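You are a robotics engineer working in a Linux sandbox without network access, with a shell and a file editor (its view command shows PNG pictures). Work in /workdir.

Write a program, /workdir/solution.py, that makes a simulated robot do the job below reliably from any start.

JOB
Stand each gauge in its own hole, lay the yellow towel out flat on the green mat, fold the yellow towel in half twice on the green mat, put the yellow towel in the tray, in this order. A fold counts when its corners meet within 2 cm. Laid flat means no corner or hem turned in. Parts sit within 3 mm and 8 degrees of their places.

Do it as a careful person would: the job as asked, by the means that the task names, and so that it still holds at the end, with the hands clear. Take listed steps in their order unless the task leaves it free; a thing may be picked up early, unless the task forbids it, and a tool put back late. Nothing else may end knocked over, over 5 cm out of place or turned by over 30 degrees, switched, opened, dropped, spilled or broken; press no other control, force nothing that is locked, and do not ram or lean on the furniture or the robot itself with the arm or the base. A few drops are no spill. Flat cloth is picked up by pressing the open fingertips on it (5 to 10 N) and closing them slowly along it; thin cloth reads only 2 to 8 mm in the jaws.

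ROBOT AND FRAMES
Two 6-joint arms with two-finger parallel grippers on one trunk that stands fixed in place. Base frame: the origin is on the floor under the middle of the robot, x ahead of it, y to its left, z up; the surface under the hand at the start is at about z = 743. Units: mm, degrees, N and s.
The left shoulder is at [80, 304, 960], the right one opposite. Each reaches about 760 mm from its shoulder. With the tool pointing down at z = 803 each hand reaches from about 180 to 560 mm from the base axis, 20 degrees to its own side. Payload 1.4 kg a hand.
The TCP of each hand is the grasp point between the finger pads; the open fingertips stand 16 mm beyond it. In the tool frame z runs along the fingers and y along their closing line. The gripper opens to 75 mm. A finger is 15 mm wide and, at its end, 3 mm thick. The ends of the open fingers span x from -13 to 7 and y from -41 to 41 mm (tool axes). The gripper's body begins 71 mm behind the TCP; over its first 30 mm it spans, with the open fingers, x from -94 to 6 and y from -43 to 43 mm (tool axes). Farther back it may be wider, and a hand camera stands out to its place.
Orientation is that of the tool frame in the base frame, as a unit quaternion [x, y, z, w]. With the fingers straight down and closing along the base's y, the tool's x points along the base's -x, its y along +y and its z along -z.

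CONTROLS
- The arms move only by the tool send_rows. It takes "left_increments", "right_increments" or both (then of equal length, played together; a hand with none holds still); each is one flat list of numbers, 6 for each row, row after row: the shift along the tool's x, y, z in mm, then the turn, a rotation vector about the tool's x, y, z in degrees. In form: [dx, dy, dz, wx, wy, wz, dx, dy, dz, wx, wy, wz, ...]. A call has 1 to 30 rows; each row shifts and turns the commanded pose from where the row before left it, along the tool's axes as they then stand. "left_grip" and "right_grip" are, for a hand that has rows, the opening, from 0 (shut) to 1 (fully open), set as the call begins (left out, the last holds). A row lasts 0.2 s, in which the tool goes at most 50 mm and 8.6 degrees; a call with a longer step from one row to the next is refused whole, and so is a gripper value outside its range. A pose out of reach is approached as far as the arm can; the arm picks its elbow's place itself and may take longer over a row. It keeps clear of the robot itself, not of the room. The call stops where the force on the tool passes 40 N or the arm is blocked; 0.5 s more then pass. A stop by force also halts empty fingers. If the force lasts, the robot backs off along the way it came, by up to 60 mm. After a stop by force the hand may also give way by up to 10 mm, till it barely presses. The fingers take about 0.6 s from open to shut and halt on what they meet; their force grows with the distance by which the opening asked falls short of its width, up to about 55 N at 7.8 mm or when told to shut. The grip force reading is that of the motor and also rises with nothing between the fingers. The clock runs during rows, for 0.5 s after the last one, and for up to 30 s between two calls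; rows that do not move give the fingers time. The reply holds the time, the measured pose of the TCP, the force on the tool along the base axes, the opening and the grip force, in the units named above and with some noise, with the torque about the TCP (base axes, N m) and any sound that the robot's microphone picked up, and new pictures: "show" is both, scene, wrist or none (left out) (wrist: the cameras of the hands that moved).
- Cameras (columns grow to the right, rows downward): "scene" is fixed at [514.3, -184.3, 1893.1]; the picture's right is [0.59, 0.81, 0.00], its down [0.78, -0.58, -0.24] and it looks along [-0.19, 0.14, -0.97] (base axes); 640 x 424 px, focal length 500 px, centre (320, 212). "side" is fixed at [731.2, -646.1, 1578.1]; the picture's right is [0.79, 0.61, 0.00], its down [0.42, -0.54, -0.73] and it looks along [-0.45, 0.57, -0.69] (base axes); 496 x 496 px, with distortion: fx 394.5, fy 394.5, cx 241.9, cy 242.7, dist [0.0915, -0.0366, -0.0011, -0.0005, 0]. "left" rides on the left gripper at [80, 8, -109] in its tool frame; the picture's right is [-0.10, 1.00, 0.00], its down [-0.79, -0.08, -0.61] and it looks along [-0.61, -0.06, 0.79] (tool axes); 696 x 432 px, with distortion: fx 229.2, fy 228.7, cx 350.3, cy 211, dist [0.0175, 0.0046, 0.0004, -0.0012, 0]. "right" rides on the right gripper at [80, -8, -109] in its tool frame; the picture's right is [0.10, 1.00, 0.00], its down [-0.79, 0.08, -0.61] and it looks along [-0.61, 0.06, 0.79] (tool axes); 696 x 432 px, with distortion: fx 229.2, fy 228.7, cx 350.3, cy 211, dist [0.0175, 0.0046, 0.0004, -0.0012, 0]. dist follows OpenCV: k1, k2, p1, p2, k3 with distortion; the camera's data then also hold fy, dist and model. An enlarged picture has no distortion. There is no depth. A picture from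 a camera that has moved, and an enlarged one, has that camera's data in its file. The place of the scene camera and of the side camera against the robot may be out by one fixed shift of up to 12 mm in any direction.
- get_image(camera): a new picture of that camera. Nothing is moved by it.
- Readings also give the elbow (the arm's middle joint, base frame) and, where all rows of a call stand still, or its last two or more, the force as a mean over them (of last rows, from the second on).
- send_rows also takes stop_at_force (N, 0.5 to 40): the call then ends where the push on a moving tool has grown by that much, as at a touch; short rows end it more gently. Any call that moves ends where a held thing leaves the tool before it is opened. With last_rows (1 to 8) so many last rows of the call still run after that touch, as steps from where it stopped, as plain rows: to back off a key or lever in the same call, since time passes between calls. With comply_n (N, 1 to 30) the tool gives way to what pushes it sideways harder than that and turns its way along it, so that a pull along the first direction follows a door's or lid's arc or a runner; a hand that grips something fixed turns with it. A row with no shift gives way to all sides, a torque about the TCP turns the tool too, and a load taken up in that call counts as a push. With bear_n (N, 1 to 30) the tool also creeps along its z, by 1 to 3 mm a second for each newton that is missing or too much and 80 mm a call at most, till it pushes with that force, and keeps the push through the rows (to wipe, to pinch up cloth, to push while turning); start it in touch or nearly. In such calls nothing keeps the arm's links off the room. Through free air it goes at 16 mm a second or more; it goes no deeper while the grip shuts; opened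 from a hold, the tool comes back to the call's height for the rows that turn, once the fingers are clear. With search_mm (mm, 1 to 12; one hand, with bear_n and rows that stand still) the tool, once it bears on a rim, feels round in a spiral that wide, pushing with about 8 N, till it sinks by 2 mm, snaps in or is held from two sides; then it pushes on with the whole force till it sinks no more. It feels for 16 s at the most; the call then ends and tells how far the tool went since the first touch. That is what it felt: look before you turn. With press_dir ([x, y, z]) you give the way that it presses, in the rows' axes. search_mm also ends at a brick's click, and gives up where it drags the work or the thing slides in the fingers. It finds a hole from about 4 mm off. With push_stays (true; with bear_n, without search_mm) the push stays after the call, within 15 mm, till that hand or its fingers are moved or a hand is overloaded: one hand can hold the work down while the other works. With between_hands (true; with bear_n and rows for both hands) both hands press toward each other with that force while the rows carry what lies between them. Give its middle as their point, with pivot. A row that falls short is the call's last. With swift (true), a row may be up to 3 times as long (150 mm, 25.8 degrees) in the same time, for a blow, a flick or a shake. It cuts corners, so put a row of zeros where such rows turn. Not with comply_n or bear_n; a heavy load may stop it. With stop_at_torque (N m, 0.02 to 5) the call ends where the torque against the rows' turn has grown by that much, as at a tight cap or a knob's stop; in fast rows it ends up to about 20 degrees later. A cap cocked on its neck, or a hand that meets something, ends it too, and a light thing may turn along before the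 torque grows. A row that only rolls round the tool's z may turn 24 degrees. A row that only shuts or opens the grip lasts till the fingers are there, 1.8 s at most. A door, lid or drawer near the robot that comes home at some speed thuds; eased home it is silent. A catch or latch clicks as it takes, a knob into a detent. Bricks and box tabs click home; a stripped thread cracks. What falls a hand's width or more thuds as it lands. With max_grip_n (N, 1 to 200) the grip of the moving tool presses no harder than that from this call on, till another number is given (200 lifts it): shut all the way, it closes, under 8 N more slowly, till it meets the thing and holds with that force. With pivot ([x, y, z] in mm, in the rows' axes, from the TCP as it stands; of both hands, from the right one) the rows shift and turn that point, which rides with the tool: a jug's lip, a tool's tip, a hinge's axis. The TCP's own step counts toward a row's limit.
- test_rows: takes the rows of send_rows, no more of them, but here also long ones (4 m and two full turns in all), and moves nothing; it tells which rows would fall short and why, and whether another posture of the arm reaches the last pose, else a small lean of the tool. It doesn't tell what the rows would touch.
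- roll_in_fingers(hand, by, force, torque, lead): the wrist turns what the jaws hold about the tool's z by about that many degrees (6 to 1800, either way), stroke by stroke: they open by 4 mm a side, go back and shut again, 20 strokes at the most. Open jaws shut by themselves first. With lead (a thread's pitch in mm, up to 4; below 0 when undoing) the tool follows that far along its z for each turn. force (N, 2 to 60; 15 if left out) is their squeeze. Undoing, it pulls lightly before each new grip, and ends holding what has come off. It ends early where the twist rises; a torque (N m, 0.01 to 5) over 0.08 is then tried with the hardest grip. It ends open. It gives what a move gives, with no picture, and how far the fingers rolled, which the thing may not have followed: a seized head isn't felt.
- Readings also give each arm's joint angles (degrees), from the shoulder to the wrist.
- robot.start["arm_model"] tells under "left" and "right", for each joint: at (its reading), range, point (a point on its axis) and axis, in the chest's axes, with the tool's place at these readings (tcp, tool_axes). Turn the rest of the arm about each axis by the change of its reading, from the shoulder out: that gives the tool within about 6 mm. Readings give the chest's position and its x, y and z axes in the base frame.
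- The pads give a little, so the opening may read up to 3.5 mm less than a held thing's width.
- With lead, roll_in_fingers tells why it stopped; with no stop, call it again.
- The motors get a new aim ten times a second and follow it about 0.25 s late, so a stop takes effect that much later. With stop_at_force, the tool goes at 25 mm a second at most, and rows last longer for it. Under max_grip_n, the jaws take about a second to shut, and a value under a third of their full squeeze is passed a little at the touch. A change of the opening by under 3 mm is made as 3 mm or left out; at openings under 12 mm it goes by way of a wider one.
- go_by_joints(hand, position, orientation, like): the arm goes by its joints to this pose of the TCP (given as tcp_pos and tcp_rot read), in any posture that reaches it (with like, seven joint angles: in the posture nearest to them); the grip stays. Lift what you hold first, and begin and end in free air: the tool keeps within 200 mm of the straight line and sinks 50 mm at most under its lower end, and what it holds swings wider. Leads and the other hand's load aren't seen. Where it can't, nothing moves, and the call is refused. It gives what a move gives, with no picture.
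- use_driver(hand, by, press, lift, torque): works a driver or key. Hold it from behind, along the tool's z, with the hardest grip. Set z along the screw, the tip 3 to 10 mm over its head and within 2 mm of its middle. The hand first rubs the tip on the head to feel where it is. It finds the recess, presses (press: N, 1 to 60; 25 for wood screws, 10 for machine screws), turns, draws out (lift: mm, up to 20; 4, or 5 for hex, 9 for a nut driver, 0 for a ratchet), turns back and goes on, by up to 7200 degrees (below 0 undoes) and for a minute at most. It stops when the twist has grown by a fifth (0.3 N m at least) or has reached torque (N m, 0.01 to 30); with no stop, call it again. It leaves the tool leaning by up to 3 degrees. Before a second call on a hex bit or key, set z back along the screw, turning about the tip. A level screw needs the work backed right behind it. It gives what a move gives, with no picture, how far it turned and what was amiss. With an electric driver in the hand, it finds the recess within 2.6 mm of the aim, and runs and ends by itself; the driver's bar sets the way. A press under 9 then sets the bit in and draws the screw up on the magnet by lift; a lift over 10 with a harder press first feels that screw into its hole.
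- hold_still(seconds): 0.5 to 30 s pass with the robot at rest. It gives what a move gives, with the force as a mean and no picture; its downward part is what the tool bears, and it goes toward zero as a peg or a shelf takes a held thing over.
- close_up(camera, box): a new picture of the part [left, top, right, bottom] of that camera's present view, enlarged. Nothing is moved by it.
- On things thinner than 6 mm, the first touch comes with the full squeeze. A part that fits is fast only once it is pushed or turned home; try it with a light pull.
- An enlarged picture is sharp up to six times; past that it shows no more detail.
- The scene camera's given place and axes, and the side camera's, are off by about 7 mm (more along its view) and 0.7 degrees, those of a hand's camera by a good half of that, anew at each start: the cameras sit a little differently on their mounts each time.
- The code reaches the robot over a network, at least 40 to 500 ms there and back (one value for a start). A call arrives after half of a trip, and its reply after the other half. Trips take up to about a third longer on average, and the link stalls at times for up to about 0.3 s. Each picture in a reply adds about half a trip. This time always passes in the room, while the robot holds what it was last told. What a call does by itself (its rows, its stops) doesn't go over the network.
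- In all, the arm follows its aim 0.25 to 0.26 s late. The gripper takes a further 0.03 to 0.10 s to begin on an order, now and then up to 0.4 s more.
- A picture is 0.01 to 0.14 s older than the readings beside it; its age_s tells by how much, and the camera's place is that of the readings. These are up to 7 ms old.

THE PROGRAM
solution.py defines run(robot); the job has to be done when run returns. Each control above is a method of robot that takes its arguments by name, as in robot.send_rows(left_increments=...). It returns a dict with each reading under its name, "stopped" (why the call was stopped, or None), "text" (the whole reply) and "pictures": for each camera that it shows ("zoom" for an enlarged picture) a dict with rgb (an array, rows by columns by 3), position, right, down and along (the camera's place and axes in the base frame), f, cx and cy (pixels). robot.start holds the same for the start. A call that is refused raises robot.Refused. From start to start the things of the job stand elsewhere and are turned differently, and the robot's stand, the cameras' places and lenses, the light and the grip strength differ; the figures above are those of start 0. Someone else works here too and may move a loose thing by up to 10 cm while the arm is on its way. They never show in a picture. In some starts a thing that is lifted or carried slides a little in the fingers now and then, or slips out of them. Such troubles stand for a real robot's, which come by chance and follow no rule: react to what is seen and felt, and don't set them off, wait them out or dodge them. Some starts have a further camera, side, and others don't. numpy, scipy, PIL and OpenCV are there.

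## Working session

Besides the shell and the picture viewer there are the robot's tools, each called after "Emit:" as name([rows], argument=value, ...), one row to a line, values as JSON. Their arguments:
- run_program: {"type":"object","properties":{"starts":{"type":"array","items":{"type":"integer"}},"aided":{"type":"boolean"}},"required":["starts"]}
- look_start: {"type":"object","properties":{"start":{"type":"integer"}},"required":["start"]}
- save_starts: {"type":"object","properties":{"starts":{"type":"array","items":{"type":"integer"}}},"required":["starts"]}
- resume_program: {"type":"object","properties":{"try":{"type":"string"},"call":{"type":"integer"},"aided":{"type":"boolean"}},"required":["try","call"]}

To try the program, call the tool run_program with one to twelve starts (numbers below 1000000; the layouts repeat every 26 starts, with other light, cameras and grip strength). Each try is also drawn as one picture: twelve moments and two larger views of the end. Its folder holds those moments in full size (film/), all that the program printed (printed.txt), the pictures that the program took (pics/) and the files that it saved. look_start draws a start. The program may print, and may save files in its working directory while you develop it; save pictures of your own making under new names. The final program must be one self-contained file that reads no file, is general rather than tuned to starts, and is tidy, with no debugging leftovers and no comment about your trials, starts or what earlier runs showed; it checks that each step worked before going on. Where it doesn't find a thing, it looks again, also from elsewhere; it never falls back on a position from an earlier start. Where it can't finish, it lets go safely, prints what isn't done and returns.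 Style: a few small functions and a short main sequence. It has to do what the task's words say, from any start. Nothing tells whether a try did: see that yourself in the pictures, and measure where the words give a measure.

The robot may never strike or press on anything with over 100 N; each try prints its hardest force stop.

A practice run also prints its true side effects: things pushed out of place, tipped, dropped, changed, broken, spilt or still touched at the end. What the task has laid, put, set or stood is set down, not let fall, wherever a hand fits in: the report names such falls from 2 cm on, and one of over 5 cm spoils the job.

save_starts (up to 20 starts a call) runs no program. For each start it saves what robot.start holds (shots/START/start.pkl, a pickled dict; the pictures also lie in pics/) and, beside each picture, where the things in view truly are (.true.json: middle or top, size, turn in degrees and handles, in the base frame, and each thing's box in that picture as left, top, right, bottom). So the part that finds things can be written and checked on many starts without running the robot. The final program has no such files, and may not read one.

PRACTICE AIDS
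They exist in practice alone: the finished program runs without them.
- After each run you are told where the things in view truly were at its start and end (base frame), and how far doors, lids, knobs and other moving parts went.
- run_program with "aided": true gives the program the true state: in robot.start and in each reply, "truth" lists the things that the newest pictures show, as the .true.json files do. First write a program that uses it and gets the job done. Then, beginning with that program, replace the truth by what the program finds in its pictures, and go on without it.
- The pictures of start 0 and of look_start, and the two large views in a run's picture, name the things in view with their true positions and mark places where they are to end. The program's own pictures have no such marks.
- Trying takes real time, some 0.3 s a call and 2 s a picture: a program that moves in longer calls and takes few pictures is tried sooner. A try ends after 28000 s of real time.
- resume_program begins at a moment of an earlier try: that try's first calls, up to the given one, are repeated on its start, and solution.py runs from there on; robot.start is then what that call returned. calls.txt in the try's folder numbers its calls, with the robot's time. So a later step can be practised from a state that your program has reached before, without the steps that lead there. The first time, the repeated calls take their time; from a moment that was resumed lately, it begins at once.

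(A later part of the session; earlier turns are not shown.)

```bash
cd /workdir && cat src/i_fold.py src/j_main.py
```

```text
# ---------------------------------------------------------------- folding, and the tray

HANG = (SHORT - OPENING) / 2  # how far the doubled towel hangs below the fingertips
ASKEW, OVERHANG = 17.0, 35.0  # of the doubled towel on the tray's rim: its angle, and how far its end stands in
FROM_HEMS = 66.0  # where that end is taken
OVERLAP = 10.0  # how far it is laid past the other end, as it slides back on the way to the tray
TWO_LAYERS = 2.1  # the least that the jaws read on doubled cloth


def placed(place, x, y, up, lean_x=0.0, lean_y=0.0, yaw=0.0, tilt=0.0):
    """The pose with the fingertips at x, y of a place on the mat, and the hand leaning toward its x and its y."""
    return place @ frame((x, y, MAT_Z + up), rot(y=lean_x) @ rot(x=-lean_y)) @ tip_pose((0, 0, 0), yaw, tilt)


def drape(place, y, drag, lowest):
    """The course of fingertips that lower the hanging towel and trail it flat behind them, to end at this place."""
    start = HANG + drag
    course = (start, HANG + 50), (start, HANG + 25), (start - 18, HANG - 3), (HANG - 18, HANG - 20), (30, 36), (0, 11)
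    return [(place, x, y, max(up, lowest), -25) for x, up in course]


def place_on_rim(rig, span):
    """Where the middle between the hands has to be for the doubled towel to end on the tray's rim, with its hems
    outside: so they land on the flat, and are not turned under."""
    yaw = heading(rig.tray[:, 0]) + ASKEW
    x = max(280, rig.mat[0] - MAT_HALF + 25) + span * toward(yaw)[1] + 50 - rig.tray[0, 3]
    wall = apply(rig.tray, (np.clip(x, -40, 75), TRAY_HALF[1], 0))
    return flat(*wall[:2], yaw) @ flat(SHORT / 4 - HANG, span / 2 + 18 - OVERHANG, 0)


def fold_first(rig, towel):
    """Lifts the towel by the ends of its centre line, so that its halves hang together, and lays them on the mat.
    Then it rests their right end on the tray's rim, where a finger can get under both."""
    sheet = Sheet(towel, (SHORT, LONG))
    see_tray(rig)
    ends = {arm: arm.side * (towel.reach(sheet.middle, arm.side * sheet.axes[1]) - 18) for arm in rig.arms}
    span, centre = ends[rig.left] - ends[rig.right], flat(*sheet.middle, sheet.yaw)
    on_mat, on_rim = centre @ flat(345 - sheet.middle[0], 0, 0), place_on_rim(rig, span)
    routes = {}
    for arm, y in ends.items():
        taut = y + 2 * arm.side
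        course = [(centre, 0, y, 0), (centre, 0, taut, 15), (centre, 0, taut, SHORT / 2 + 10, -25),
                  *drape(on_mat, taut, 45, 0), (on_mat, 40, taut, HANG + 40, -25),
                  *drape(on_rim, arm.side * (span / 2 + 1), 60, (TRAY_RIM - MAT_Z + 9) * (arm is rig.right))]
        options = {(tilt, yaw): (arm, [placed(*step, yaw=yaw, tilt=tilt) for step in course])
                   for tilt in range(0, 60, 5) for yaw in (-90, 90)}
        routes[arm] = options[easiest(rig, options)][1]
    pinch(rig, towel, {arm: route[0] for arm, route in routes.items()})
    for part in (slice(1, 4), slice(4, 9), slice(9, 11), slice(11, None)):
        rig.move({arm: route[part] for arm, route in routes.items()}, 70, rest=4)
        if part.start == 4: rig.look('scene'); OUT(' on mat', MEET(), [a.width for a in rig.arms])  #D
    rig.grip(dict.fromkeys(rig.arms, 24), 2)
    rig.move({arm: [carried(arm.pose, -on_rim[:2, 0], *step) for step in ((42, 0, -12), (47, 60, -12))]
              for arm in rig.arms}, 60, rest=0)


def glide(rig, arm, goal):
    """Moves the fingertips to the goal, though they rub on the mat."""
    lag = np.zeros(3)
    for _ in range(3):
        rig.move({arm: [shifted(goal, lag)]}, 40, pressing=True, rest=1)
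        left = level((apply(goal, TIP) - tip(arm))[:2], 0)
        if np.linalg.norm(left) < 4:
            break
        lag = lag + left + 0.5 * UP
    OUT('  glide', left, lag, tip(arm)[2] - apply(goal, TIP)[2])  #D


def scoop_route(edge, course, opening, lean, tilt):
    """The poses that bring the right hand's lower finger in under an edge, along a course of (ahead, up)."""
    return [placed(edge, 0, y, up + tilt / 10, 0, -lean, tilt=tilt) @ frame((0, opening / 2 + 3, 0)) for y, up in course]


def scoop(rig, towel, route, opening, ahead=np.zeros(3)):
    """Follows such a route, and shuts the jaws while they go on ahead."""
    arm = rig.right
    hover(rig, towel, {arm: route[0]}, opening)
    rig.move({arm: route[:-1]}, 40, rest=1)
    glide(rig, arm, route[-1])
    rig.move({arm: [shifted(route[-1], ahead)]}, 20, pressing=True, grips={arm: 0}, max_grip_n=SQUEEZE, rest=7)
    shut_on_cloth(rig, [arm], 2)
    if not has_cloth(arm):
        raise Failed("the fingers missed the towel")
    MARK(' clamped', rig)  #D


def see_corner(rig, guess):
    """The pose of the doubled towel's left corner on its open side, as the right hand's camera sees it."""
    view = rig.look("right", apply(guess, rectangle((70, 100), CLOTH_Z) - (0, 30, 0)))
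    mask = towel_mask(view.rgb)
    KEEP('corner', view)  #D
    towel = None if mask is None else Towel("right", view, mask)
    for corner in sorted(towel.corners, key=lambda corner: -corner.at @ guess[:2, :2].sum(1)) if towel else ():
        along = fit_line(np.roll(towel.rim, -corner.index, axis=0)[-90:-20])[1]
        at = corner.at + (view.eye[:2] - corner.at) * 6 / (view.eye[2] - CLOTH_Z)
        if dist(at, guess[:2, 3]) < 70 and along @ guess[:2, 1] > 0.94:
            OUT(' corner', at - guess[:2, 3], heading(along) - 90, 'true', TRUE_AT(flat(*at, heading(along) - 90)))  #D
            return flat(*at, heading(along) - 90)
    raise Failed("the towel's corner was not found")


def flap_route(rig, corner, depth, tilt):
    """The poses that carry the end, held this deep, over to that corner and draw the fingers off it."""
    def route(lean, aside):
        course = (-300, 150, -0.5), (-208, 150, 0), (-165, 125, 0.4), (-100, 55, 0.75), (-depth - 30, 25, 1), (-depth, 10, 1)
        poses = [placed(corner, -FROM_HEMS - 2, y, up, -max(share, 0) * aside, share * lean, tilt=tilt) for y, up, share in course]
        return poses + [poses[-1] @ frame((0, -8, -back)) for back in (0, depth + 20)]

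    options = {(lean, aside): (rig.right, route(lean, aside)) for lean in range(50, 5, -5) for aside in (0, 15)}
    return options[easiest(rig, options)][1]


def fold_second(rig, towel):
    """Takes the doubled towel's end off the rim, draws it toward the tray, and carries it over onto the other end."""
    arm, tray, sheet = rig.right, see_tray(rig), Sheet(towel, (SHORT / 2, LONG))
    out, way = sheet.axes
    inner = sheet.middle - 100 * way
    wall = crossing((inner + (towel.reach(inner, out) - FROM_HEMS) * out, way), (apply(tray, (0, TRAY_HALF[1], 0))[:2], tray[:2, 0]))
    length, edge = towel.reach(wall + 20 * way, way) + 20, flat(*wall, sheet.yaw)
    OUT('SCOOP', 'seen', towel.reach(wall + 20 * way, -way) - 20, 'length', length)  #D
    course = (-70, 22), (-62, 8), (-30, 8), (-19, 15)
    options = {tilt: (arm, scoop_route(edge, course, 60, 45, tilt)) for tilt in range(0, 50, 5)}
    tilt = easiest(rig, options)
    scoop(rig, None, options[tilt][1], 60)
    corner, depth = edge @ flat(FROM_HEMS, min(max(295, rig.mat[1] - wall[1] - 30), length), 0), LONG - length - 35
    rig.move({arm: [shifted(arm.pose, 15 * UP)] + flap_route(rig, corner, depth, tilt)[:2]}, 100)
    route = flap_route(rig, see_corner(rig, corner) @ flat(0, OVERLAP, 0), depth, tilt)
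    rig.move({arm: route[2:6]}, 70)
    MARK(' laid', rig)  #D
    held = arm.width
    rig.move({arm: route[6:7]}, 60, grips={arm: held + 13}, rest=3)
    rig.move({arm: route[7:] + [above(arm, route[-1], MAT_Z + 100)]}, 60, rest=0)
    if held < TWO_LAYERS:
        raise Failed("a layer slipped out of the jaws")


def put_in_tray(rig, towel):
    """Takes the folded towel by its last fold, and draws it over the rim and across the tray."""
    def route(tilt, x):
        course = (235, 46, 45), (110, 40, 40), (60, 34, 25), (17, 33, 8), (25, 13, 0), (30, 15, 0), (24, 45, 0), (18, 90, 0)
        across = [placed(tray, x, short - TRAY_HALF[1], up, 0, -lean, tilt=tilt) for short, up, lean in course]
        under = scoop_route(edge, ((-12, 6), (-10, 1), (P['depth'], 0.5)), 36, 50, tilt)
        return arm, under + [placed(edge, 0, 10, 30, 0, -50, tilt=tilt)] + across

    arm, tray, sheet = rig.right, see_tray(rig), Sheet(towel, (SHORT / 2, LONG / 2))
    if within(tray, towel):
        return
    middle, way = sheet.middle + 8 * sheet.axes[0], sheet.axes[1]
    edge = flat(*(middle - towel.reach(middle, -way) * way), sheet.yaw)
    x = np.clip(apply(inv(tray), edge[:3, 3])[0], -40, 40)
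    options = {(tilt, x): route(tilt, x) for tilt in range(0, 65, 5)}
    poses = options[easiest(rig, options)][1]
    scoop(rig, towel, poses[:3], 36, level(P['ahead'] * way, 0))
    rig.move({arm: poses[3:9]}, 60)
    MARK(' in', rig, heading(tray[:, 0])); side_look(rig, tray[:2, 3], 20, 110)  #D
    rig.move({arm: poses[9:10]}, 60, grips={arm: arm.width + 13}, rest=3)
    rig.move({arm: poses[10:]}, 60, rest=0)


def oversize(towel, size):
    """By how much the outline is wider and longer than the folded towel should be, each measured near both ends."""
    sheet, half = Sheet(towel, size), np.divide(size, 2)
    over = [[towel.width(sheet.middle + side * (half[1 - k] - 22) * sheet.axes[1 - k], sheet.axes[k]) - size[k]
             for side in (-1, 1)] for k in (0, 1)]
    OUT('FOLDED', size, np.array(over).ravel(), int(sheet.yaw)); MARK(' truly', None, sheet.yaw if size[0] < size[1] else sheet.yaw - 90 * np.sign(sheet.yaw))  #D
    return np.array(over)


def layers_apart(towel):
    """How far the lower layers of the folded towel stand out past the top one: at the loose corners, or at the hems."""
    sheet, grid = Sheet(towel, (SHORT / 2, LONG / 2)), np.dstack(np.mgrid[-90:91, -130:131])
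    even = towel.shading(sheet.middle + grid @ sheet.axes)[1] < 0.024
    top, rim = grid[blobs(ndimage.binary_opening(even, np.ones((7, 7))), 1)[0]], (towel.rim - sheet.middle) @ sheet.axes.T
    corners = dist(top[top.sum(1).argmax()] + 2, rim[rim.sum(1).argmax()])
    hems = [rim[np.abs(rim[:, 1] - y) < 3, 0].max() - top[top[:, 1] == y, 0].max(initial=0) for y in range(-55, 60, 10)]
    OUT(' apart', corners, max(hems) - 4)  #D
    return max(corners, max(hems) - 4)


def is_halved(rig, towel):
    """Where the doubled towel rises to the rim, it looks shorter than it is."""
    wider, longer = oversize(towel, (SHORT / 2, LONG))
    return np.abs(wider).max() < 10 and np.abs(longer + 7).max() < 16


def is_quartered(rig, towel):
    wider, longer = oversize(towel, (SHORT / 2, LONG / 2))
    return np.abs(wider).max() < 8 and np.abs(longer - 2).max() < 8 and layers_apart(towel) < 16


def within(tray, towel):
    rim = apply(inv(tray), level(towel.rim, 0))[:, :2]
    OUT('END', rim.min(0), rim.max(0))  #D
    return (np.abs(rim) < TRAY_HALF + 15).all()


def is_in_tray(rig, towel):
    folded = oversize(towel, (SHORT / 2, LONG / 2)).max() < 12 and layers_apart(towel) < 16
    return folded and within(see_tray(rig), towel)


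# ---------------------------------------------------------------- the job

JOB = ("stand each gauge in its hole", "lay the towel out flat", "fold it once", "fold it again", "put it in the tray")
TOWEL_ROUNDS = 45


def lay_fold_and_stow(rig, done):
    """Does the towel's steps in their order, and goes back to laying it flat when one of them has not held."""
    spreader, steps, stage = Spreader(), (fold_first, fold_second, put_in_tray), 0
    checks = (lambda rig, towel: spreader.is_flat(rig, towel), is_halved, is_quartered, is_in_tray)
    stage = P.get('stage', 0); t0 = NOW['reply']['time']; spreader.folded = P.get('folded', False)  #D
    for _ in range(TOWEL_ROUNDS):
        with suppress(*TROUBLE):
          with TELL('TROUBLE'):  #D
            put_down(rig)
            if rig.tray is None:
                see_tray(rig)
            towel = see_towel(rig)
            if towel.open > 0.9: SHEET(Sheet(towel, (SHORT, LONG)))  #D
            if not checks[stage](rig, towel):
                if stage and P.get('once') or NOW['reply']['time'] > t0 + P.get('limit', 1e9): return  #D
                stage, spreader, done[1:] = 0, Spreader(folded=True) if stage else spreader, []
                spreader.work(rig, towel)
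                continue
            done[1 + stage:] = [JOB[1 + stage]]
            OUT('DONE', ('FLAT', 'fold 1', 'fold 2', 'tray')[stage])  #D
            if stage == len(steps):
                return
            steps[stage](rig, towel)
            stage += 1
    put_down(rig)
    raise Failed("the towel would not take its shape")


def run(robot):
    rig, done = Rig(robot), []
    try:
        calibrate(rig)
        SAVE(rig)  #D
        stand_gauges(rig)
        DEBUG('gauges done'); SAVE(rig); OUT('TOWEL STAGE')  #D
        done.append(JOB[0])
        rig.swing({arm: parked(arm) for arm in rig.arms})
        lay_fold_and_stow(rig, done)
    except TROUBLE as trouble:
        print(f"Stopped: {trouble}. Not done: {', '.join(JOB[len(done):])}.")
        with suppress(Failed):
            rig.swing({arm: parked(arm) for arm in rig.arms})
    else:
        print("The job is done.")
```

```bash
cd /workdir && cat src/g_see.py src/h_hold.py
```

```text
# ---------------------------------------------------------------- seeing the towel and the tray

LONG, SHORT, CLOTH_Z = 396.0, 276.0, MAT_Z + 1
TRAY_HALF, TRAY_FLOOR, TRAY_RIM = np.array([133.5, 103.5]), 744.0, 770.0


def normal(v):
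    return np.stack([-v[..., 1], v[..., 0]], -1)


def cross(a, b):
    return (normal(a) * b).sum(-1)


def angle_between(a, b):
    return np.degrees(np.arctan2(cross(a, b), (a * b).sum(-1)))


def level(points, z):
    return np.concatenate([points, np.full(np.shape(points)[:-1] + (1,), z)], -1)


def fit_line(points):
    """A point of the line that best fits the points, its direction from the first to the last, and their scatter."""
    middle = points.mean(0)
    along = np.linalg.svd(points - middle, full_matrices=False)[2][0]
    return middle, along * np.sign(along @ (points[-1] - points[0]) + 1e-9), cross(along, points - middle).std()


def crossing(a, b):
    return a[0] + a[1] * cross(b[0] - a[0], b[1]) / (cross(a[1], b[1]) + 1e-9)


def towel_mask(rgb):
    colours = Colours(rgb)
    warm = cv2.morphologyEx(np.uint8(colours.warmth > 0.1), cv2.MORPH_CLOSE, np.ones((7, 7), np.uint8))
    parts = blobs(warm & (colours.warmth > 0.02) & ~colours.red, 30)
    best = max(parts, key=lambda part: colours.yellow[part].sum(), default=None)
    return best if best is not None and colours.yellow[best].mean() > 0.3 else None


class Corner:
    """A corner of the towel's outline, and how much it looks like one of the towel's own that lies flat."""

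    def __init__(self, towel, index):
        self.index, rim = index, np.roll(towel.rim, -index, axis=0)
        lines = fit_line(rim[4:32]), fit_line(rim[-4:-32:-1])
        sides = [line[1] for line in lines]
        blunt = dist(crossing(*lines), rim[np.arange(-6, 7)]).min()
        self.at, self.inward = crossing(*lines) if blunt < 3 else rim[0], unit(sum(sides))
        near = [self.at + a * sides[0] + b * sides[1] for a in range(5, 50, 3) for b in range(5, 55 - a, 3)]
        shade, slope = towel.shading(np.array(near))
        flaws = abs(angle_between(*sides) - 90), blunt, max(line[2] for line in lines), shade.std(), slope.max()
        self.worth = 4 - np.minimum(np.multiply(flaws, (0.1, 0.5, 1.5, 10, 25)), 3).sum()


class Towel:
    """The towel's outline on the mat, anticlockwise in steps of a millimetre, with its shading and its corners."""

    def __init__(self, camera, view, mask):
        self.camera, self.view, rim = camera, view, view.on_level(outline(mask), CLOTH_Z)[:, :2]
        rim = ndimage.gaussian_filter1d(rim, 1.5, axis=0, mode="wrap")
        area = cross(rim, np.roll(rim, -1, axis=0)).sum() / 2
        rim = rim[::int(np.sign(area))]
        length = np.r_[0, np.cumsum(dist(rim[1:], rim[:-1]))]
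        self.rim = np.c_[[np.interp(np.arange(length[-1]), length, part) for part in rim.T]].T
        self.open = abs(area) / (LONG * SHORT)
        self.middle = view.on_level(np.argwhere(mask).mean(0)[::-1], CLOTH_Z)[0, :2]
        scale = view.f / dist(view.eye, level(self.middle, CLOTH_Z))
        self.shade = np.log(cv2.GaussianBlur(view.rgb[..., 0].astype(np.float32), (0, 0), 1.3 * scale) + 10)
        self.slope = np.hypot(*np.gradient(self.shade)) * scale
        bend = self.bend(14)
        peaks = np.flatnonzero((bend > 40) & (bend == ndimage.maximum_filter1d(bend, 31, mode="wrap")))
        self.corners = [Corner(self, index) for index in peaks]

    def bend(self, reach):
        return angle_between(self.rim - np.roll(self.rim, reach, axis=0), np.roll(self.rim, -reach, axis=0) - self.rim)

    def shading(self, points):
        pixels = self.view.pixels(level(points, CLOTH_Z))
        return sample(self.shade, pixels), sample(self.slope, pixels)

    def edge(self, a, b):
        """The length of the outline from one corner on to another, and its sharpest bend between them."""
        length = (b.index - a.index) % len(self.rim)
        return length, np.abs(np.roll(self.bend(10), -a.index)[18:max(length - 18, 19)]).max()

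    def reach(self, p, way):
        """How far it is that way from a point within the outline to the outline."""
        ahead, aside = (self.rim - p) @ way, cross(way, self.rim - p)
        met = ahead[(ahead > 0) & (np.abs(aside) < 8)]
        return np.median(met) if len(met) else 0.0

    def width(self, p, way):
        return self.reach(p, way) + self.reach(p, -way)

    def has_moved(self, rig):
        """Whether cloth now shows outside the outline. The arms may hide some of it."""
        view = rig.look(self.camera, level(self.rim, CLOTH_Z), 30)
        before = np.zeros(view.rgb.shape[:2], np.uint8)
        cv2.fillPoly(before, [np.int32(view.pixels(level(self.rim, CLOTH_Z)))], 1)
        scale = view.f / dist(view.eye, level(self.middle, CLOTH_Z))
        outside = ndimage.distance_transform_edt(before == 0) > 5 * scale
        return (Colours(view.rgb).yellow & outside).sum() > 300 * scale ** 2


class Sheet:
    """The rectangle of a given size that best fits the towel's outline, and how far the outline falls short of it."""

    def __init__(self, towel, size):
        def outside(x):
            return (np.abs(apply(inv(flat(*x)), level(towel.rim[::3], 0))[:, :2]) - half).max(1)

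        half, signs = np.divide(size, 2), np.array([(-1, -1), (1, -1), (1, 1), (-1, 1)])
        middle, sides, angle = cv2.minAreaRect(towel.rim.astype(np.float32))
        angle = (angle + 90 * ((sides[0] > sides[1]) != (size[0] > size[1])) + 90) % 180 - 90
        x = robust_fit(lambda x: outside(x) * np.where(outside(x) > 0, 2, 1), np.r_[middle, angle], (10, 4))
        self.middle, self.yaw, self.off, self.axes = x[:2], x[2], outside(x), rot(z=x[2])[:2, :2].T
        self.corners, self.outward = self.middle + signs * half @ self.axes, unit(signs @ self.axes)
        ends = (towel.rim @ self.outward.T).argmax(0)
        self.tips = towel.rim[ends]
        self.short = ((self.corners - self.tips) * self.outward).sum(1)
        rims = [np.roll(towel.rim, -end, axis=0) for end in ends]
        self.blunt = np.array([dist(crossing(fit_line(r[22:70]), fit_line(r[-22:-70:-1])), r).min() for r in rims])
        self.bulge = np.ptp(towel.shading(self.tips - np.arange(12, 90, 2)[:, None, None] * self.outward)[0], axis=0)


def see_towel(rig):
    """Parks the arms and looks at the towel."""
    rig.swing({arm: parked(arm) for arm in rig.arms})
    table = rectangle((MAT_HALF + 100, MAT_HALF + 260), MAT_Z) + np.r_[rig.mat[0], rig.mat[1] - 100, 0]
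    for camera in list(rig.fixed) * 2:
        view = rig.look(camera, table)
        mask = towel_mask(view.rgb)
        if mask is not None:
            view = rig.look(camera, view.on_level(outline(mask), CLOTH_Z))
            mask = towel_mask(view.rgb)
        if mask is not None:
            towel = Towel(camera, view, mask)
            KEEP('towel', view); TRUE_TOWEL(towel)  #D
            return towel
    raise Failed("the towel was not found")


def find_tray(rig, view):
    """The likeliest pose of the tray, after the share of its rim that shows there as a thin bright line."""
    around, half, step = rig.mat[:2] + (-60, -400), 340, 2
    plan = view.from_above(np.log(Colours(view.rgb, 0.5).light + 10), around, half, TRAY_RIM, step)
    soft = cv2.GaussianBlur(plan, (0, 0), 1)
    ridge = np.clip((soft - cv2.morphologyEx(soft, cv2.MORPH_OPEN, np.ones((7, 7)))) / 0.1, 0, 1)
    options = []
    for yaw in range(-40, 41, 2):
        rim = np.zeros((181, 181), np.float32)
        cv2.polylines(rim, [np.int32(apply(flat(0, 0, yaw), rectangle(TRAY_HALF, 0))[:, :2] / step + 90.5)], True, 1)
        _, share, _, at = cv2.minMaxLoc(cv2.filter2D(ridge, -1, rim / rim.sum(), borderType=cv2.BORDER_CONSTANT))
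        options.append((share, flat(*(around - half + np.multiply(at, step)), yaw)))
    return max(options, key=first)


def see_tray(rig):
    """Looks for the tray with one camera after another. If the arm hides it, its last pose is kept."""
    for camera in list(rig.fixed) + ["right"]:
        view = rig.look(camera)
        share, tray = find_tray(rig, view)
        KEEP('tray', view); OUT('tray', camera, share, tray[:2, 3], heading(tray[:, 0]), TRUE_TRAY(tray))  #D
        if share > 0.35:
            rig.tray = tray
            break
    if rig.tray is None:
        raise Failed("the tray was not found")
    return rig.tray


def first(option):
    return option[0]


# ---------------------------------------------------------------- handling cloth

TIP = np.array([3.0, 0.0, 16.0])
OPENING, BEYOND_HEM, SQUEEZE = 44.0, 7.5, 20.0  # of a pinch: the jaws' opening, the outer finger's place, the force


def tip(arm):
    return apply(arm.pose, TIP)


def tip_pose(p, yaw, tilt, roll=0.0, spin=0.0):
    return tool(p, yaw, tilt) @ frame(R=rot(x=roll) @ rot(z=-spin)) @ frame(-TIP)


def holding(arm, p, yaw, least=0, lean=0.0, spin=0.0):
    """The pose with the fingertips at p and the least tilt that the arm takes with ease."""
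    poses = [carried(tip_pose(p, yaw, tilt, 0, spin), outward(arm), 0, 0, lean) for tilt in range(least, 95, 5)]
    return max(poses, key=lambda T: min(arm.margin(T), 7))


def limbs(arm, T):
    """Balls that cover the hand and the forearm at this pose."""
    q, wrist = arm.joints(T), apply(T, WRIST_IN_TOOL)
    elbow = arm.base + np.r_[(SHOULDER_OUT + UPPER_ARM * toward(q[1])[1]) * toward(q[0]), UPPER_ARM * toward(q[1])[0]]
    joint = apply(frame(wrist, rot(z=q[0]) @ rot(y=q[1] + q[2] + q[3] - 180)), WRIST_DROP * UP)
    forearm = [np.r_[joint + t * (elbow - joint), 78] for t in np.linspace(0, 1, 6)]
    return np.vstack([np.c_[apply(T, HAND[:, :3]), HAND[:, 3]], forearm])


def apart(poses):
    """The least gap between the two arms."""
    a, b = [limbs(arm, T) for arm, T in poses.items()]
    return (dist(a[:, None, :3], b[:, :3]) - a[:, None, 3] - b[:, 3]).min()


def obstacles(rig):
    """The robot's beam, the block with its gauges, and the tray's walls."""
    walls = [(rig.tray @ flat(*(side * axis * TRAY_HALF), 0), (1 - axis) * TRAY_HALF, 4, TRAY_RIM)
             for axis in np.eye(2) for side in (1, -1)]
    return walls + [BEAM[:2] + (12, 892), (rig.block, BLOCK_HALF, 0, BLOCK_TOP + GAUGE_HEIGHT - HOLE_DEPTH)]


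def carried(T, way, ahead, up, lean=0.0):
    """The pose with the fingertips moved on that way and up, and the hand leaning ahead of them."""
    p = apply(T, TIP)
    return frame(p + level(ahead * way, up), rot(*level(lean * normal(way), 0))) @ frame(-p) @ T


def reach_pose(rig, arm, p, yaw, roll=0.0, then=(), least=0):
    """The pose, with its worth, in which the fingertips best get to p on the mat and are then carried on."""
    def option(tilt):
        T = tip_pose(level(p, MAT_Z), yaw, tilt, roll)
        poses = [T, shifted(T, 40 * UP)] + [carried(T, *step) for step in then]
        worth = min(arm.margin(*poses) - 2, 6)
        return (worth if worth < -6 else min(worth, *(3 * clearance(U, things) - 18 for U in poses))) - tilt / 10, T

    things = obstacles(rig)
    return max(map(option, range(least, 60, 5)), key=first)


def hover(rig, towel, poses, opening):
    """Brings the open fingertips close over the cloth, and makes sure that it is still there."""
    rig.swing({arm: above(arm, T, T[2, 3] + 85) for arm, T in poses.items()}, rest=1,
              grips=dict.fromkeys(poses, opening))
    rig.move({arm: [shifted(T, 20 * UP)] for arm, T in poses.items()}, 100, rest=1)
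    if towel is not None and towel.has_moved(rig):
        raise Failed("the towel is no longer where it was seen")


def press(rig, poses, force):
    """Sets the fingertips on the mat, or on the cloth that lies there."""
    rig.move({arm: [shifted(T, 8 * UP)] for arm, T in poses.items()}, 40, rest=1)
    for load, depth in ((0.5, 0), (force / 2, 1), (force, 2)):
        for arm in poses:
            arm.load = -load
        rig.move({arm: [shifted(T, -depth * UP)] for arm, T in poses.items()}, 15, pressing=True, rest=0)


def has_cloth(arm):
    return arm.shut and 0.5 < arm.width < 30


def shut_on_cloth(rig, arms, rows):
    """Shuts the jaws, and waits till they have come to rest on the cloth."""
    for _ in range(5):
        before = [arm.width for arm in arms]
        rig.grip(dict.fromkeys(arms, 0), rows, max_grip_n=SQUEEZE)
        rows = 2
        if all(arm.width < 3.5 or abs(arm.width - width) < 0.6 for arm, width in zip(arms, before)):
            break
    for arm in arms:
        arm.load = 0.0
    OUT(' shut', before, [arm.width for arm in arms])  #D


def pinch(rig, towel, poses):
    """Presses the open fingertips on the cloth and gathers it into the jaws. A hand that misses tries farther in."""
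    hover(rig, towel, poses, OPENING)
    for _ in range(3):
        press(rig, poses, 7.0)
        shut_on_cloth(rig, poses, 8)
        poses = {arm: carried(T, unit(towel.middle - T[:2, 3]), 5, 0) for arm, T in poses.items()
                 if not 1.2 < arm.width < 14}
        if not poses:
            return
        OUT('AGAIN', [arm.width for arm in poses])  #D
        rig.grip(dict.fromkeys(poses, 30), 2)
        rig.move({arm: [shifted(T, 25 * UP)] for arm, T in poses.items()}, 60, grips=dict.fromkeys(poses, OPENING))
    raise Failed("the fingers missed the towel")


def lift(rig, arms, by, speed=120):
    """Raises the fingertips, the hands leaning back as far as their reach demands."""
    routes = {}
    for arm in arms:
        poses = [carried(arm.pose, toward(arm.bearing(arm.at)), 0, by, -lean) for lean in range(0, 30, 4)]
        arm.load, routes[arm] = 0.0, [max(poses, key=lambda T: min(arm.margin(T), 6))]
    rig.move(routes, speed, rest=0)


def release(rig, arms):
    rig.grip(dict.fromkeys(arms, 40), 2)
    lift(rig, arms, 70)


def put_down(rig):
    """After any trouble: lowers onto the mat whatever cloth is still held, and takes the hands off it."""
    for arm in rig.arms:
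        arm.load = 0.0
    holders = [arm for arm in rig.arms if has_cloth(arm) and tip(arm)[2] > MAT_Z + 50]
    low = [arm for arm in rig.arms if arm not in holders and tip(arm)[2] < MAT_Z + 55]
    if low:
        release(rig, low)
    if len(holders) == 1:
        idle = [arm for arm in rig.arms if arm not in holders]
        rig.grip(dict.fromkeys(idle, OPENING), 2)
        rig.swing({arm: parked(arm) for arm in idle})
        trail_by_one(rig, holders[0])
    elif holders:
        lay_by_two(rig, 1)


def easiest(rig, routes):
    """Of the routes, each (arm, poses), the key of the first that is taken with ease, else of the best."""
    def ease(arm, poses):
        return min(arm.margin(*poses), 6, *(clearance(T, things) / 2 for T in poses))

    things = obstacles(rig)[-2:]
    best = max(routes, key=lambda key: ease(*routes[key]))
    OUT(' easiest', routes[best][0].name, [k for k in np.atleast_1d(np.array(best, object)) if not isinstance(k, Arm)], ease(*routes[best]))  #D
    if ease(*routes[best]) < -5:
        raise Failed("the towel is out of reach")
    return best


# ---------------------------------------------------------------- laying the towel out

def room_across(rig, half):
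    """The y nearest to the robot's middle at which cloth of this half width lies on the mat, clear of the block."""
    left = min(rig.mat[1] + MAT_HALF, apply(rig.block, rectangle(BLOCK_HALF, 0))[:, 1].min())
    least = rig.mat[1] - MAT_HALF + half + 15
    return max(min(0, left - half - 85), least)


def pinch_poses(rig, arm, hem, inward):
    """Poses for a pinch at the hem, the outer finger a little lower and beyond it; each with its worth."""
    p, options = hem + (OPENING / 2 - BEYOND_HEM) * inward, []
    for way, turn, least in product((1, -1), (0, 15, -15, 30, -30), (0, 30)):
        worth, T = reach_pose(rig, arm, p, heading(inward) + 90 * way + turn, 3.0 * way, least=least)
        options.append((worth - abs(turn) / 12, T, way))
    return [option for option in options if option[0] > -6]


def pair_worth(towel, a, b):
    """How well the towel is likely to hang open from two corners: best from the ends of a long hem that lie clean."""
    def near(length, to):
        return np.exp(-((length - to) / 40) ** 2)

    span, (length, bend) = dist(a.at, b.at), min(towel.edge(a, b), towel.edge(b, a))
    plain, clean, spread = np.clip((45 - bend) / 20, 0, 1), np.clip([a.worth, b.worth], -3, 2), towel.open > 0.92
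    long = max(0.75 * near(span, LONG - 20), plain * near(length, LONG - 15)) * (7.5 if spread or clean.min() > -1 else 5.5)
    short = plain * near(length, SHORT - 10) * (-3 if spread else 6.5)
    return clean.sum() + long + short + span / 300 - 5 * (span > LONG + 25)


def outward(arm):
    """The way in which this arm's near corner points when the towel lies flat."""
    return unit(np.array([-1.0, arm.side]))


def both_at(rig, x, y, z, span, turn, lean=0.0):
    """Poses for two hands that hold a hem. One that took its corner the wrong way round is turned the other way."""
    poses = {}
    for arm in rig.arms:
        p = x, y + arm.side * span / 2, z
        if arm.wrong_way:
            poses[arm] = holding(arm, p, arm.bearing(p), spin=np.clip(115 * arm.wrong_way - arm.bearing(p), -100, 100))
        else:
            poses[arm] = holding(arm, p, -turn * arm.side, 25 * (turn > 0 and span < 290), lean)
    return poses


def both_along(rig, points):
    poses = [both_at(rig, *point) for point in points]
    return {arm: [pose[arm] for pose in poses] for arm in rig.arms}


def lifted(rig, span, way):
    """Where the hands hold the towel up for stretching: x, y, z, their distance, and how far they are turned in."""
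    return 400, room_across(rig, LONG / 2) / 2, 1000, max(span - 10, 200), 40 if way > 0 else 10


def passes(start, end):
    """Whether the arms keep clear of each other when they swing from these poses to those."""
    joints = {arm: (arm.joints(start[arm]), arm.joints(end[arm])) for arm in start}
    return all(apart({arm: arm.true_pose(a + t * (b - a), arm.errors) for arm, (a, b) in joints.items()}) > 20
               for t in np.linspace(0, 1, 8))


def plan_pair(rig, towel, corners, poses, stale):
    """The best two corners to take: the hands' poses, and the way to trail the towel (1 is away from the robot)."""
    options, now = [], {arm: arm.pose for arm in rig.arms}
    for a, b in permutations(corners, 2):
        worth, way = pair_worth(towel, a, b), -1 if cross(b.at - a.at, towel.middle - a.at) > 0 else 1
        worth -= 6 * (a in stale and b in stale)
        for (ease, A, left_way), (also, B, right_way) in product(poses[rig.left, a], poses[rig.right, b]):
            wrong = left_way < 0, right_way > 0
            ease, also = ease - 2 * wrong[0], also - 2 * wrong[1]
            options.append((worth + min(ease, also) / 4 + (ease + also) / 16, {rig.left: A, rig.right: B}, way, wrong))
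    for worth, both, way, wrong in sorted(options, key=first, reverse=True)[:1500]:
        if worth > -2 and apart(both) > 20 and passes(now, both):
            rig.left.wrong_way, rig.right.wrong_way = way * wrong[0], -way * wrong[1]
            span = dist(*(T[:3, 3] for T in both.values())) - 10
            if passes(both, both_at(rig, *lifted(rig, span, way))):
                OUT('PAIR', worth, [TRUE_CORNER(T) for T in both.values()], way, 'corners', 'wrong', [arm.wrong_way for arm in rig.arms])  #D
                return both, way
    return None, 1


def stretch(rig, way):
    """Lifts the towel and draws the hands apart till it holds them back. Gives their distance then."""
    x, y, z, span, turn = lifted(rig, dist(tip(rig.left), tip(rig.right)), way)
    rig.swing(both_at(rig, x, y, z, span, turn), degrees=6, pressing=True)
    for span in np.arange(min(span + 20, 460), 480, 25):
        rig.move(both_along(rig, [(x, y, z, span, turn)]), 80, pressing=True, rest=1)
        reached = dist(tip(rig.left), tip(rig.right))
        if span - reached > 14:
            break
    return max(reached - 4, 195)


def lay_points(rig, span, way):
    """The course of two hands that lay the hanging towel down, trailing it over the mat."""
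    hang = np.interp(span, (230, 310, 370, 410), (LONG, SHORT, SHORT, 230)) - 27
    near = max(rig.mat[0] - MAT_HALF + 15, 285) if hang < 300 else max(rig.mat[0] - MAT_HALF - 10, 255)
    start, end = (near - 25, near + hang) if way > 0 else (near + hang + 55, near + 27)
    y = room_across(rig, max(span / 2 + 25, 165))
    OUT(' LAY', span, hang, way, y)  #D
    return [(start, y, MAT_Z + hang + 35, span, 45 * (way > 0))] + [
        (start + t * (end - start), y, MAT_Z + max((1 - 1.08 * t) * hang + 15, 14), span, 45 * way * max(way, t))
        for t in np.linspace(0.1, 1, 10)]


def lay_along(rig, points):
    rig.swing(both_at(rig, *points[0]), degrees=6, pressing=True)
    rig.move(both_along(rig, points[1:]), 130, pressing=True)
    OUT(' laid', [tip(a) for a in rig.arms], [a.width for a in rig.arms])  #D


def lay_by_two(rig, way):
    """Stretches the towel between the hands and lays it down."""
    lay_along(rig, lay_points(rig, stretch(rig, way), way))
    release(rig, rig.arms)


def trail_by_one(rig, arm):
    """Lets the towel hang from one hand and lays it down across the mat."""
    x, y = max(rig.mat[0] - MAT_HALF + 130, 380), room_across(rig, 215)
    route = [(x, y - arm.side * (170 - 370 * t), 1180 - min(t * 450, 420)) for t in np.linspace(0, 1, 10)]
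    route = [holding(arm, p, arm.bearing(p)) for p in route]
    rig.swing({arm: route[0]}, degrees=6)
    rig.move({arm: route[1:]}, 150)
    release(rig, [arm])


def plan_one(rig, towel, poses):
    """The best pose for one hand to take a corner, or else any part of the outline."""
    options = [(min(corner.worth, 2) + ease / 4, arm, T) for (arm, corner), some in poses.items() for ease, T, _ in some]
    options = options or [(ease, arm, T) for arm in rig.arms for p in towel.rim[::100]
                          for ease, T, _ in pinch_poses(rig, arm, p, unit(towel.middle - p))]
    if not options:
        raise Failed("the towel is out of reach")
    OUT('ONE', [TRUE_CORNER(max(options, key=first)[2])])  #D
    return dict([max(options, key=first)[1:]])


def plan_unfolding(rig, towel):
    """The best pose for one hand to take the folded towel's top layer near its loose corners, if there is one."""
    loose = towel.rim[towel.rim.sum(1).argmax()]
    inward = unit(towel.middle - loose)
    options = [(ease - far / 5, arm, T) for arm, far in product(rig.arms, (25, 40, 55))
               for ease, T, _ in pinch_poses(rig, arm, loose + far * inward, inward)]
    OUT('UNFOLD', [(o[0], TRUE_CORNER(o[2])) for o in sorted(options, key=first)[-1:]])  #D
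    return dict([max(options, key=first)[1:]]) if options else None


def turn_over(rig, towel, sheet):
    """Takes the far corners and lays the towel on its other face, so that what was tucked under comes on top."""
    poses = {}
    for arm, k in ((rig.left, 2), (rig.right, 1)):
        hem = sheet.tips[k] + np.clip(sheet.short[k] - 4, 1, 6) * sheet.outward[k]
        options = [option for option in pinch_poses(rig, arm, hem, -sheet.outward[k]) if option[2] == arm.side]
        if not options:
            return False
        poses[arm] = max(options, key=first)[1]
        arm.wrong_way = 0
    OUT('TURN', [TRUE_CORNER(T) for T in poses.values()], damage())  #D
    pinch(rig, towel, poses)
    lift(rig, poses, 45, 80)
    points = lay_points(rig, stretch(rig, 1), -1)
    lay_along(rig, [(x + 352 - points[-1][0], y, z, span, min(45 + 10 * k, 120), 0.3 * k ** 2)
                    for k, (x, y, z, span, _) in enumerate(points)])
    rig.grip(dict.fromkeys(rig.arms, 22), 1)
    rig.move({arm: [carried(arm.pose, outward(arm), 40, *step) for step in ((0, 0), (60, -15))] for arm in rig.arms},
             80, rest=0)
    return True


def straighten(rig, towel, sheet, k):
    """Takes a corner that stands up by its very tip and folds it over and back, which undoes its crease."""
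    arm, out = rig.left if k > 1 else rig.right, sheet.outward[k]
    over = (-15, 25, 0), (-55, 48, 0), (-100, 32, 10), (-120, 3, 22)
    p = sheet.corners[k] - (sheet.short[k] + 4) * out
    options = [(worth - abs(turn) / 4, T) for way, turn in product((1, -1), (0, 15, -15)) for worth, T in [
        reach_pose(rig, arm, p, heading(out) - 90 * way + turn, 3.0 * way, [(out, *step) for step in over])]]
    worth, T = max(options, key=first)
    if worth < -6:
        return
    T = shifted(T, (2.5 + 3 * np.hypot(*T[:2, 2])) * UP)
    OUT('STRAIGHTEN', k, (0,), int(worth), 'tilt', int(np.degrees(np.arccos(-T[2, 2]))), int(np.degrees(T[:2, 2] @ out)), TRUE_CORNER(T), damage())  #D
    hover(rig, towel, {arm: T}, OPENING)
    rig.move({arm: [T]}, 40, rest=1)
    rig.settle({arm: T})
    shut_on_cloth(rig, [arm], 7)
    OUT(' width', arm.width, tip(arm)[2] - MAT_Z)  #D
    if arm.width > 0.2:
        rig.move({arm: [carried(T, out, *step) for step in over]}, 90, pressing=True, rest=1)
        OUT(' over', arm.width, tip(arm)[2] - MAT_Z); OUT('  ', damage())  #D
        rig.move({arm: [carried(T, out, *step) for step in over[-2::-1] + ((-4, 16),)]}, 90, rest=1)
    release(rig, [arm])
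    MID(rig)  #D


class Spreader:
    """Works the towel toward lying flat, and keeps from making the same try over and over."""

    def __init__(self, folded=False):
        self.folded, self.doubted, self.let_go_at, self.chance = folded, [], [], np.random.default_rng()
        self.lays, self.turns, self.open, self.curable, self.straightened = 0, 0, 0.0, 0.0, False

    def is_flat(self, rig, towel):
        sheet, slack = Sheet(towel, (SHORT, LONG)), np.clip((self.turns - 1) / 2, 0, 1.5)
        flaw = max(sheet.short.max(), sheet.blunt.max() - 1, -sheet.off.min() - 1, sheet.off.max() - 3)
        spread = in_place(rig, sheet) and towel.open > 0.972 and sheet.bulge.max() < 0.2
        return spread and flaw < (9.7 + slack if self.straightened else 7 + slack)

    def work(self, rig, towel):
        """A towel that is nearly flat is turned over, and then its corners are straightened while that helps."""
        sheet = Sheet(towel, (SHORT, LONG))
        corners = np.flatnonzero(np.maximum(sheet.short, sheet.blunt - 1) > (8.5 if self.straightened else 6))
        worst, curable, self.curable, self.straightened = sheet.short.max(), self.curable, 0.0, False
        if towel.open > 0.85 and abs(sheet.yaw) < 20 and worst < 45 and np.abs(sheet.off).max() < 50:
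            near = towel.open > 0.94 and np.abs(sheet.off).max() < 30 and in_place(rig, sheet)
            if near and worst < curable and len(corners):
                for k in corners:
                    straighten(rig, towel, sheet, k)
                    towel = None
                self.curable, self.straightened = worst - 3, True
                return
            self.turns += 1
            if self.turns % 4 and turn_over(rig, towel, sheet):
                self.curable = 35.0
                return
        self.lays += 1
        self.lay_anew(rig, towel)
        self.curable = 11.0

    def choose(self, rig, towel):
        """The hands' poses at the most promising corners: two if such show, else one. And the way to trail it."""
        held = [corner for corner in towel.corners if any(dist(corner.at, p) < 40 for p in self.let_go_at)]
        for corner in towel.corners:
            doubt = (corner in held) + 1.5 * sum(dist(corner.at, p) < 40 for p in self.doubted)
            corner.worth = min(corner.worth, 2.5) - doubt + self.chance.normal(0, np.clip(self.lays / 4 - 1, 0, 1.5))
        corners = sorted(towel.corners, key=lambda corner: -corner.worth)[:7]
        poses = {(arm, c): pinch_poses(rig, arm, c.at, c.inward) for arm in rig.arms for c in corners}
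        both, way = plan_pair(rig, towel, corners, poses, held if towel.open < self.open + 0.04 else [])
        return both or plan_one(rig, towel, poses), way

    def lay_anew(self, rig, towel):
        poses, way = self.folded and plan_unfolding(rig, towel), 1
        if not poses:
            poses, way = self.choose(rig, towel)
        self.folded, self.doubted = False, self.doubted + [apply(T, TIP)[:2] for T in poses.values()]
        pinch(rig, towel, poses)
        lift(rig, poses, 45, 80)
        self.doubted, self.let_go_at, self.open = [], [], towel.open
        if len(poses) == 1:
            return trail_by_one(rig, *poses)
        lay_by_two(rig, way)
        self.let_go_at = [tip(arm)[:2] for arm in rig.arms]


def on_mat(rig, points):
    return np.abs(apply(inv(flat(*rig.mat)), level(points, 0))[:, :2]).max() < MAT_HALF + 3


def in_place(rig, sheet):
    """Whether the towel lies on the mat with its long hems across, within reach for folding."""
    return on_mat(rig, sheet.corners) and abs(sheet.yaw) < 20 and 370 < sheet.middle[0] < 510
```

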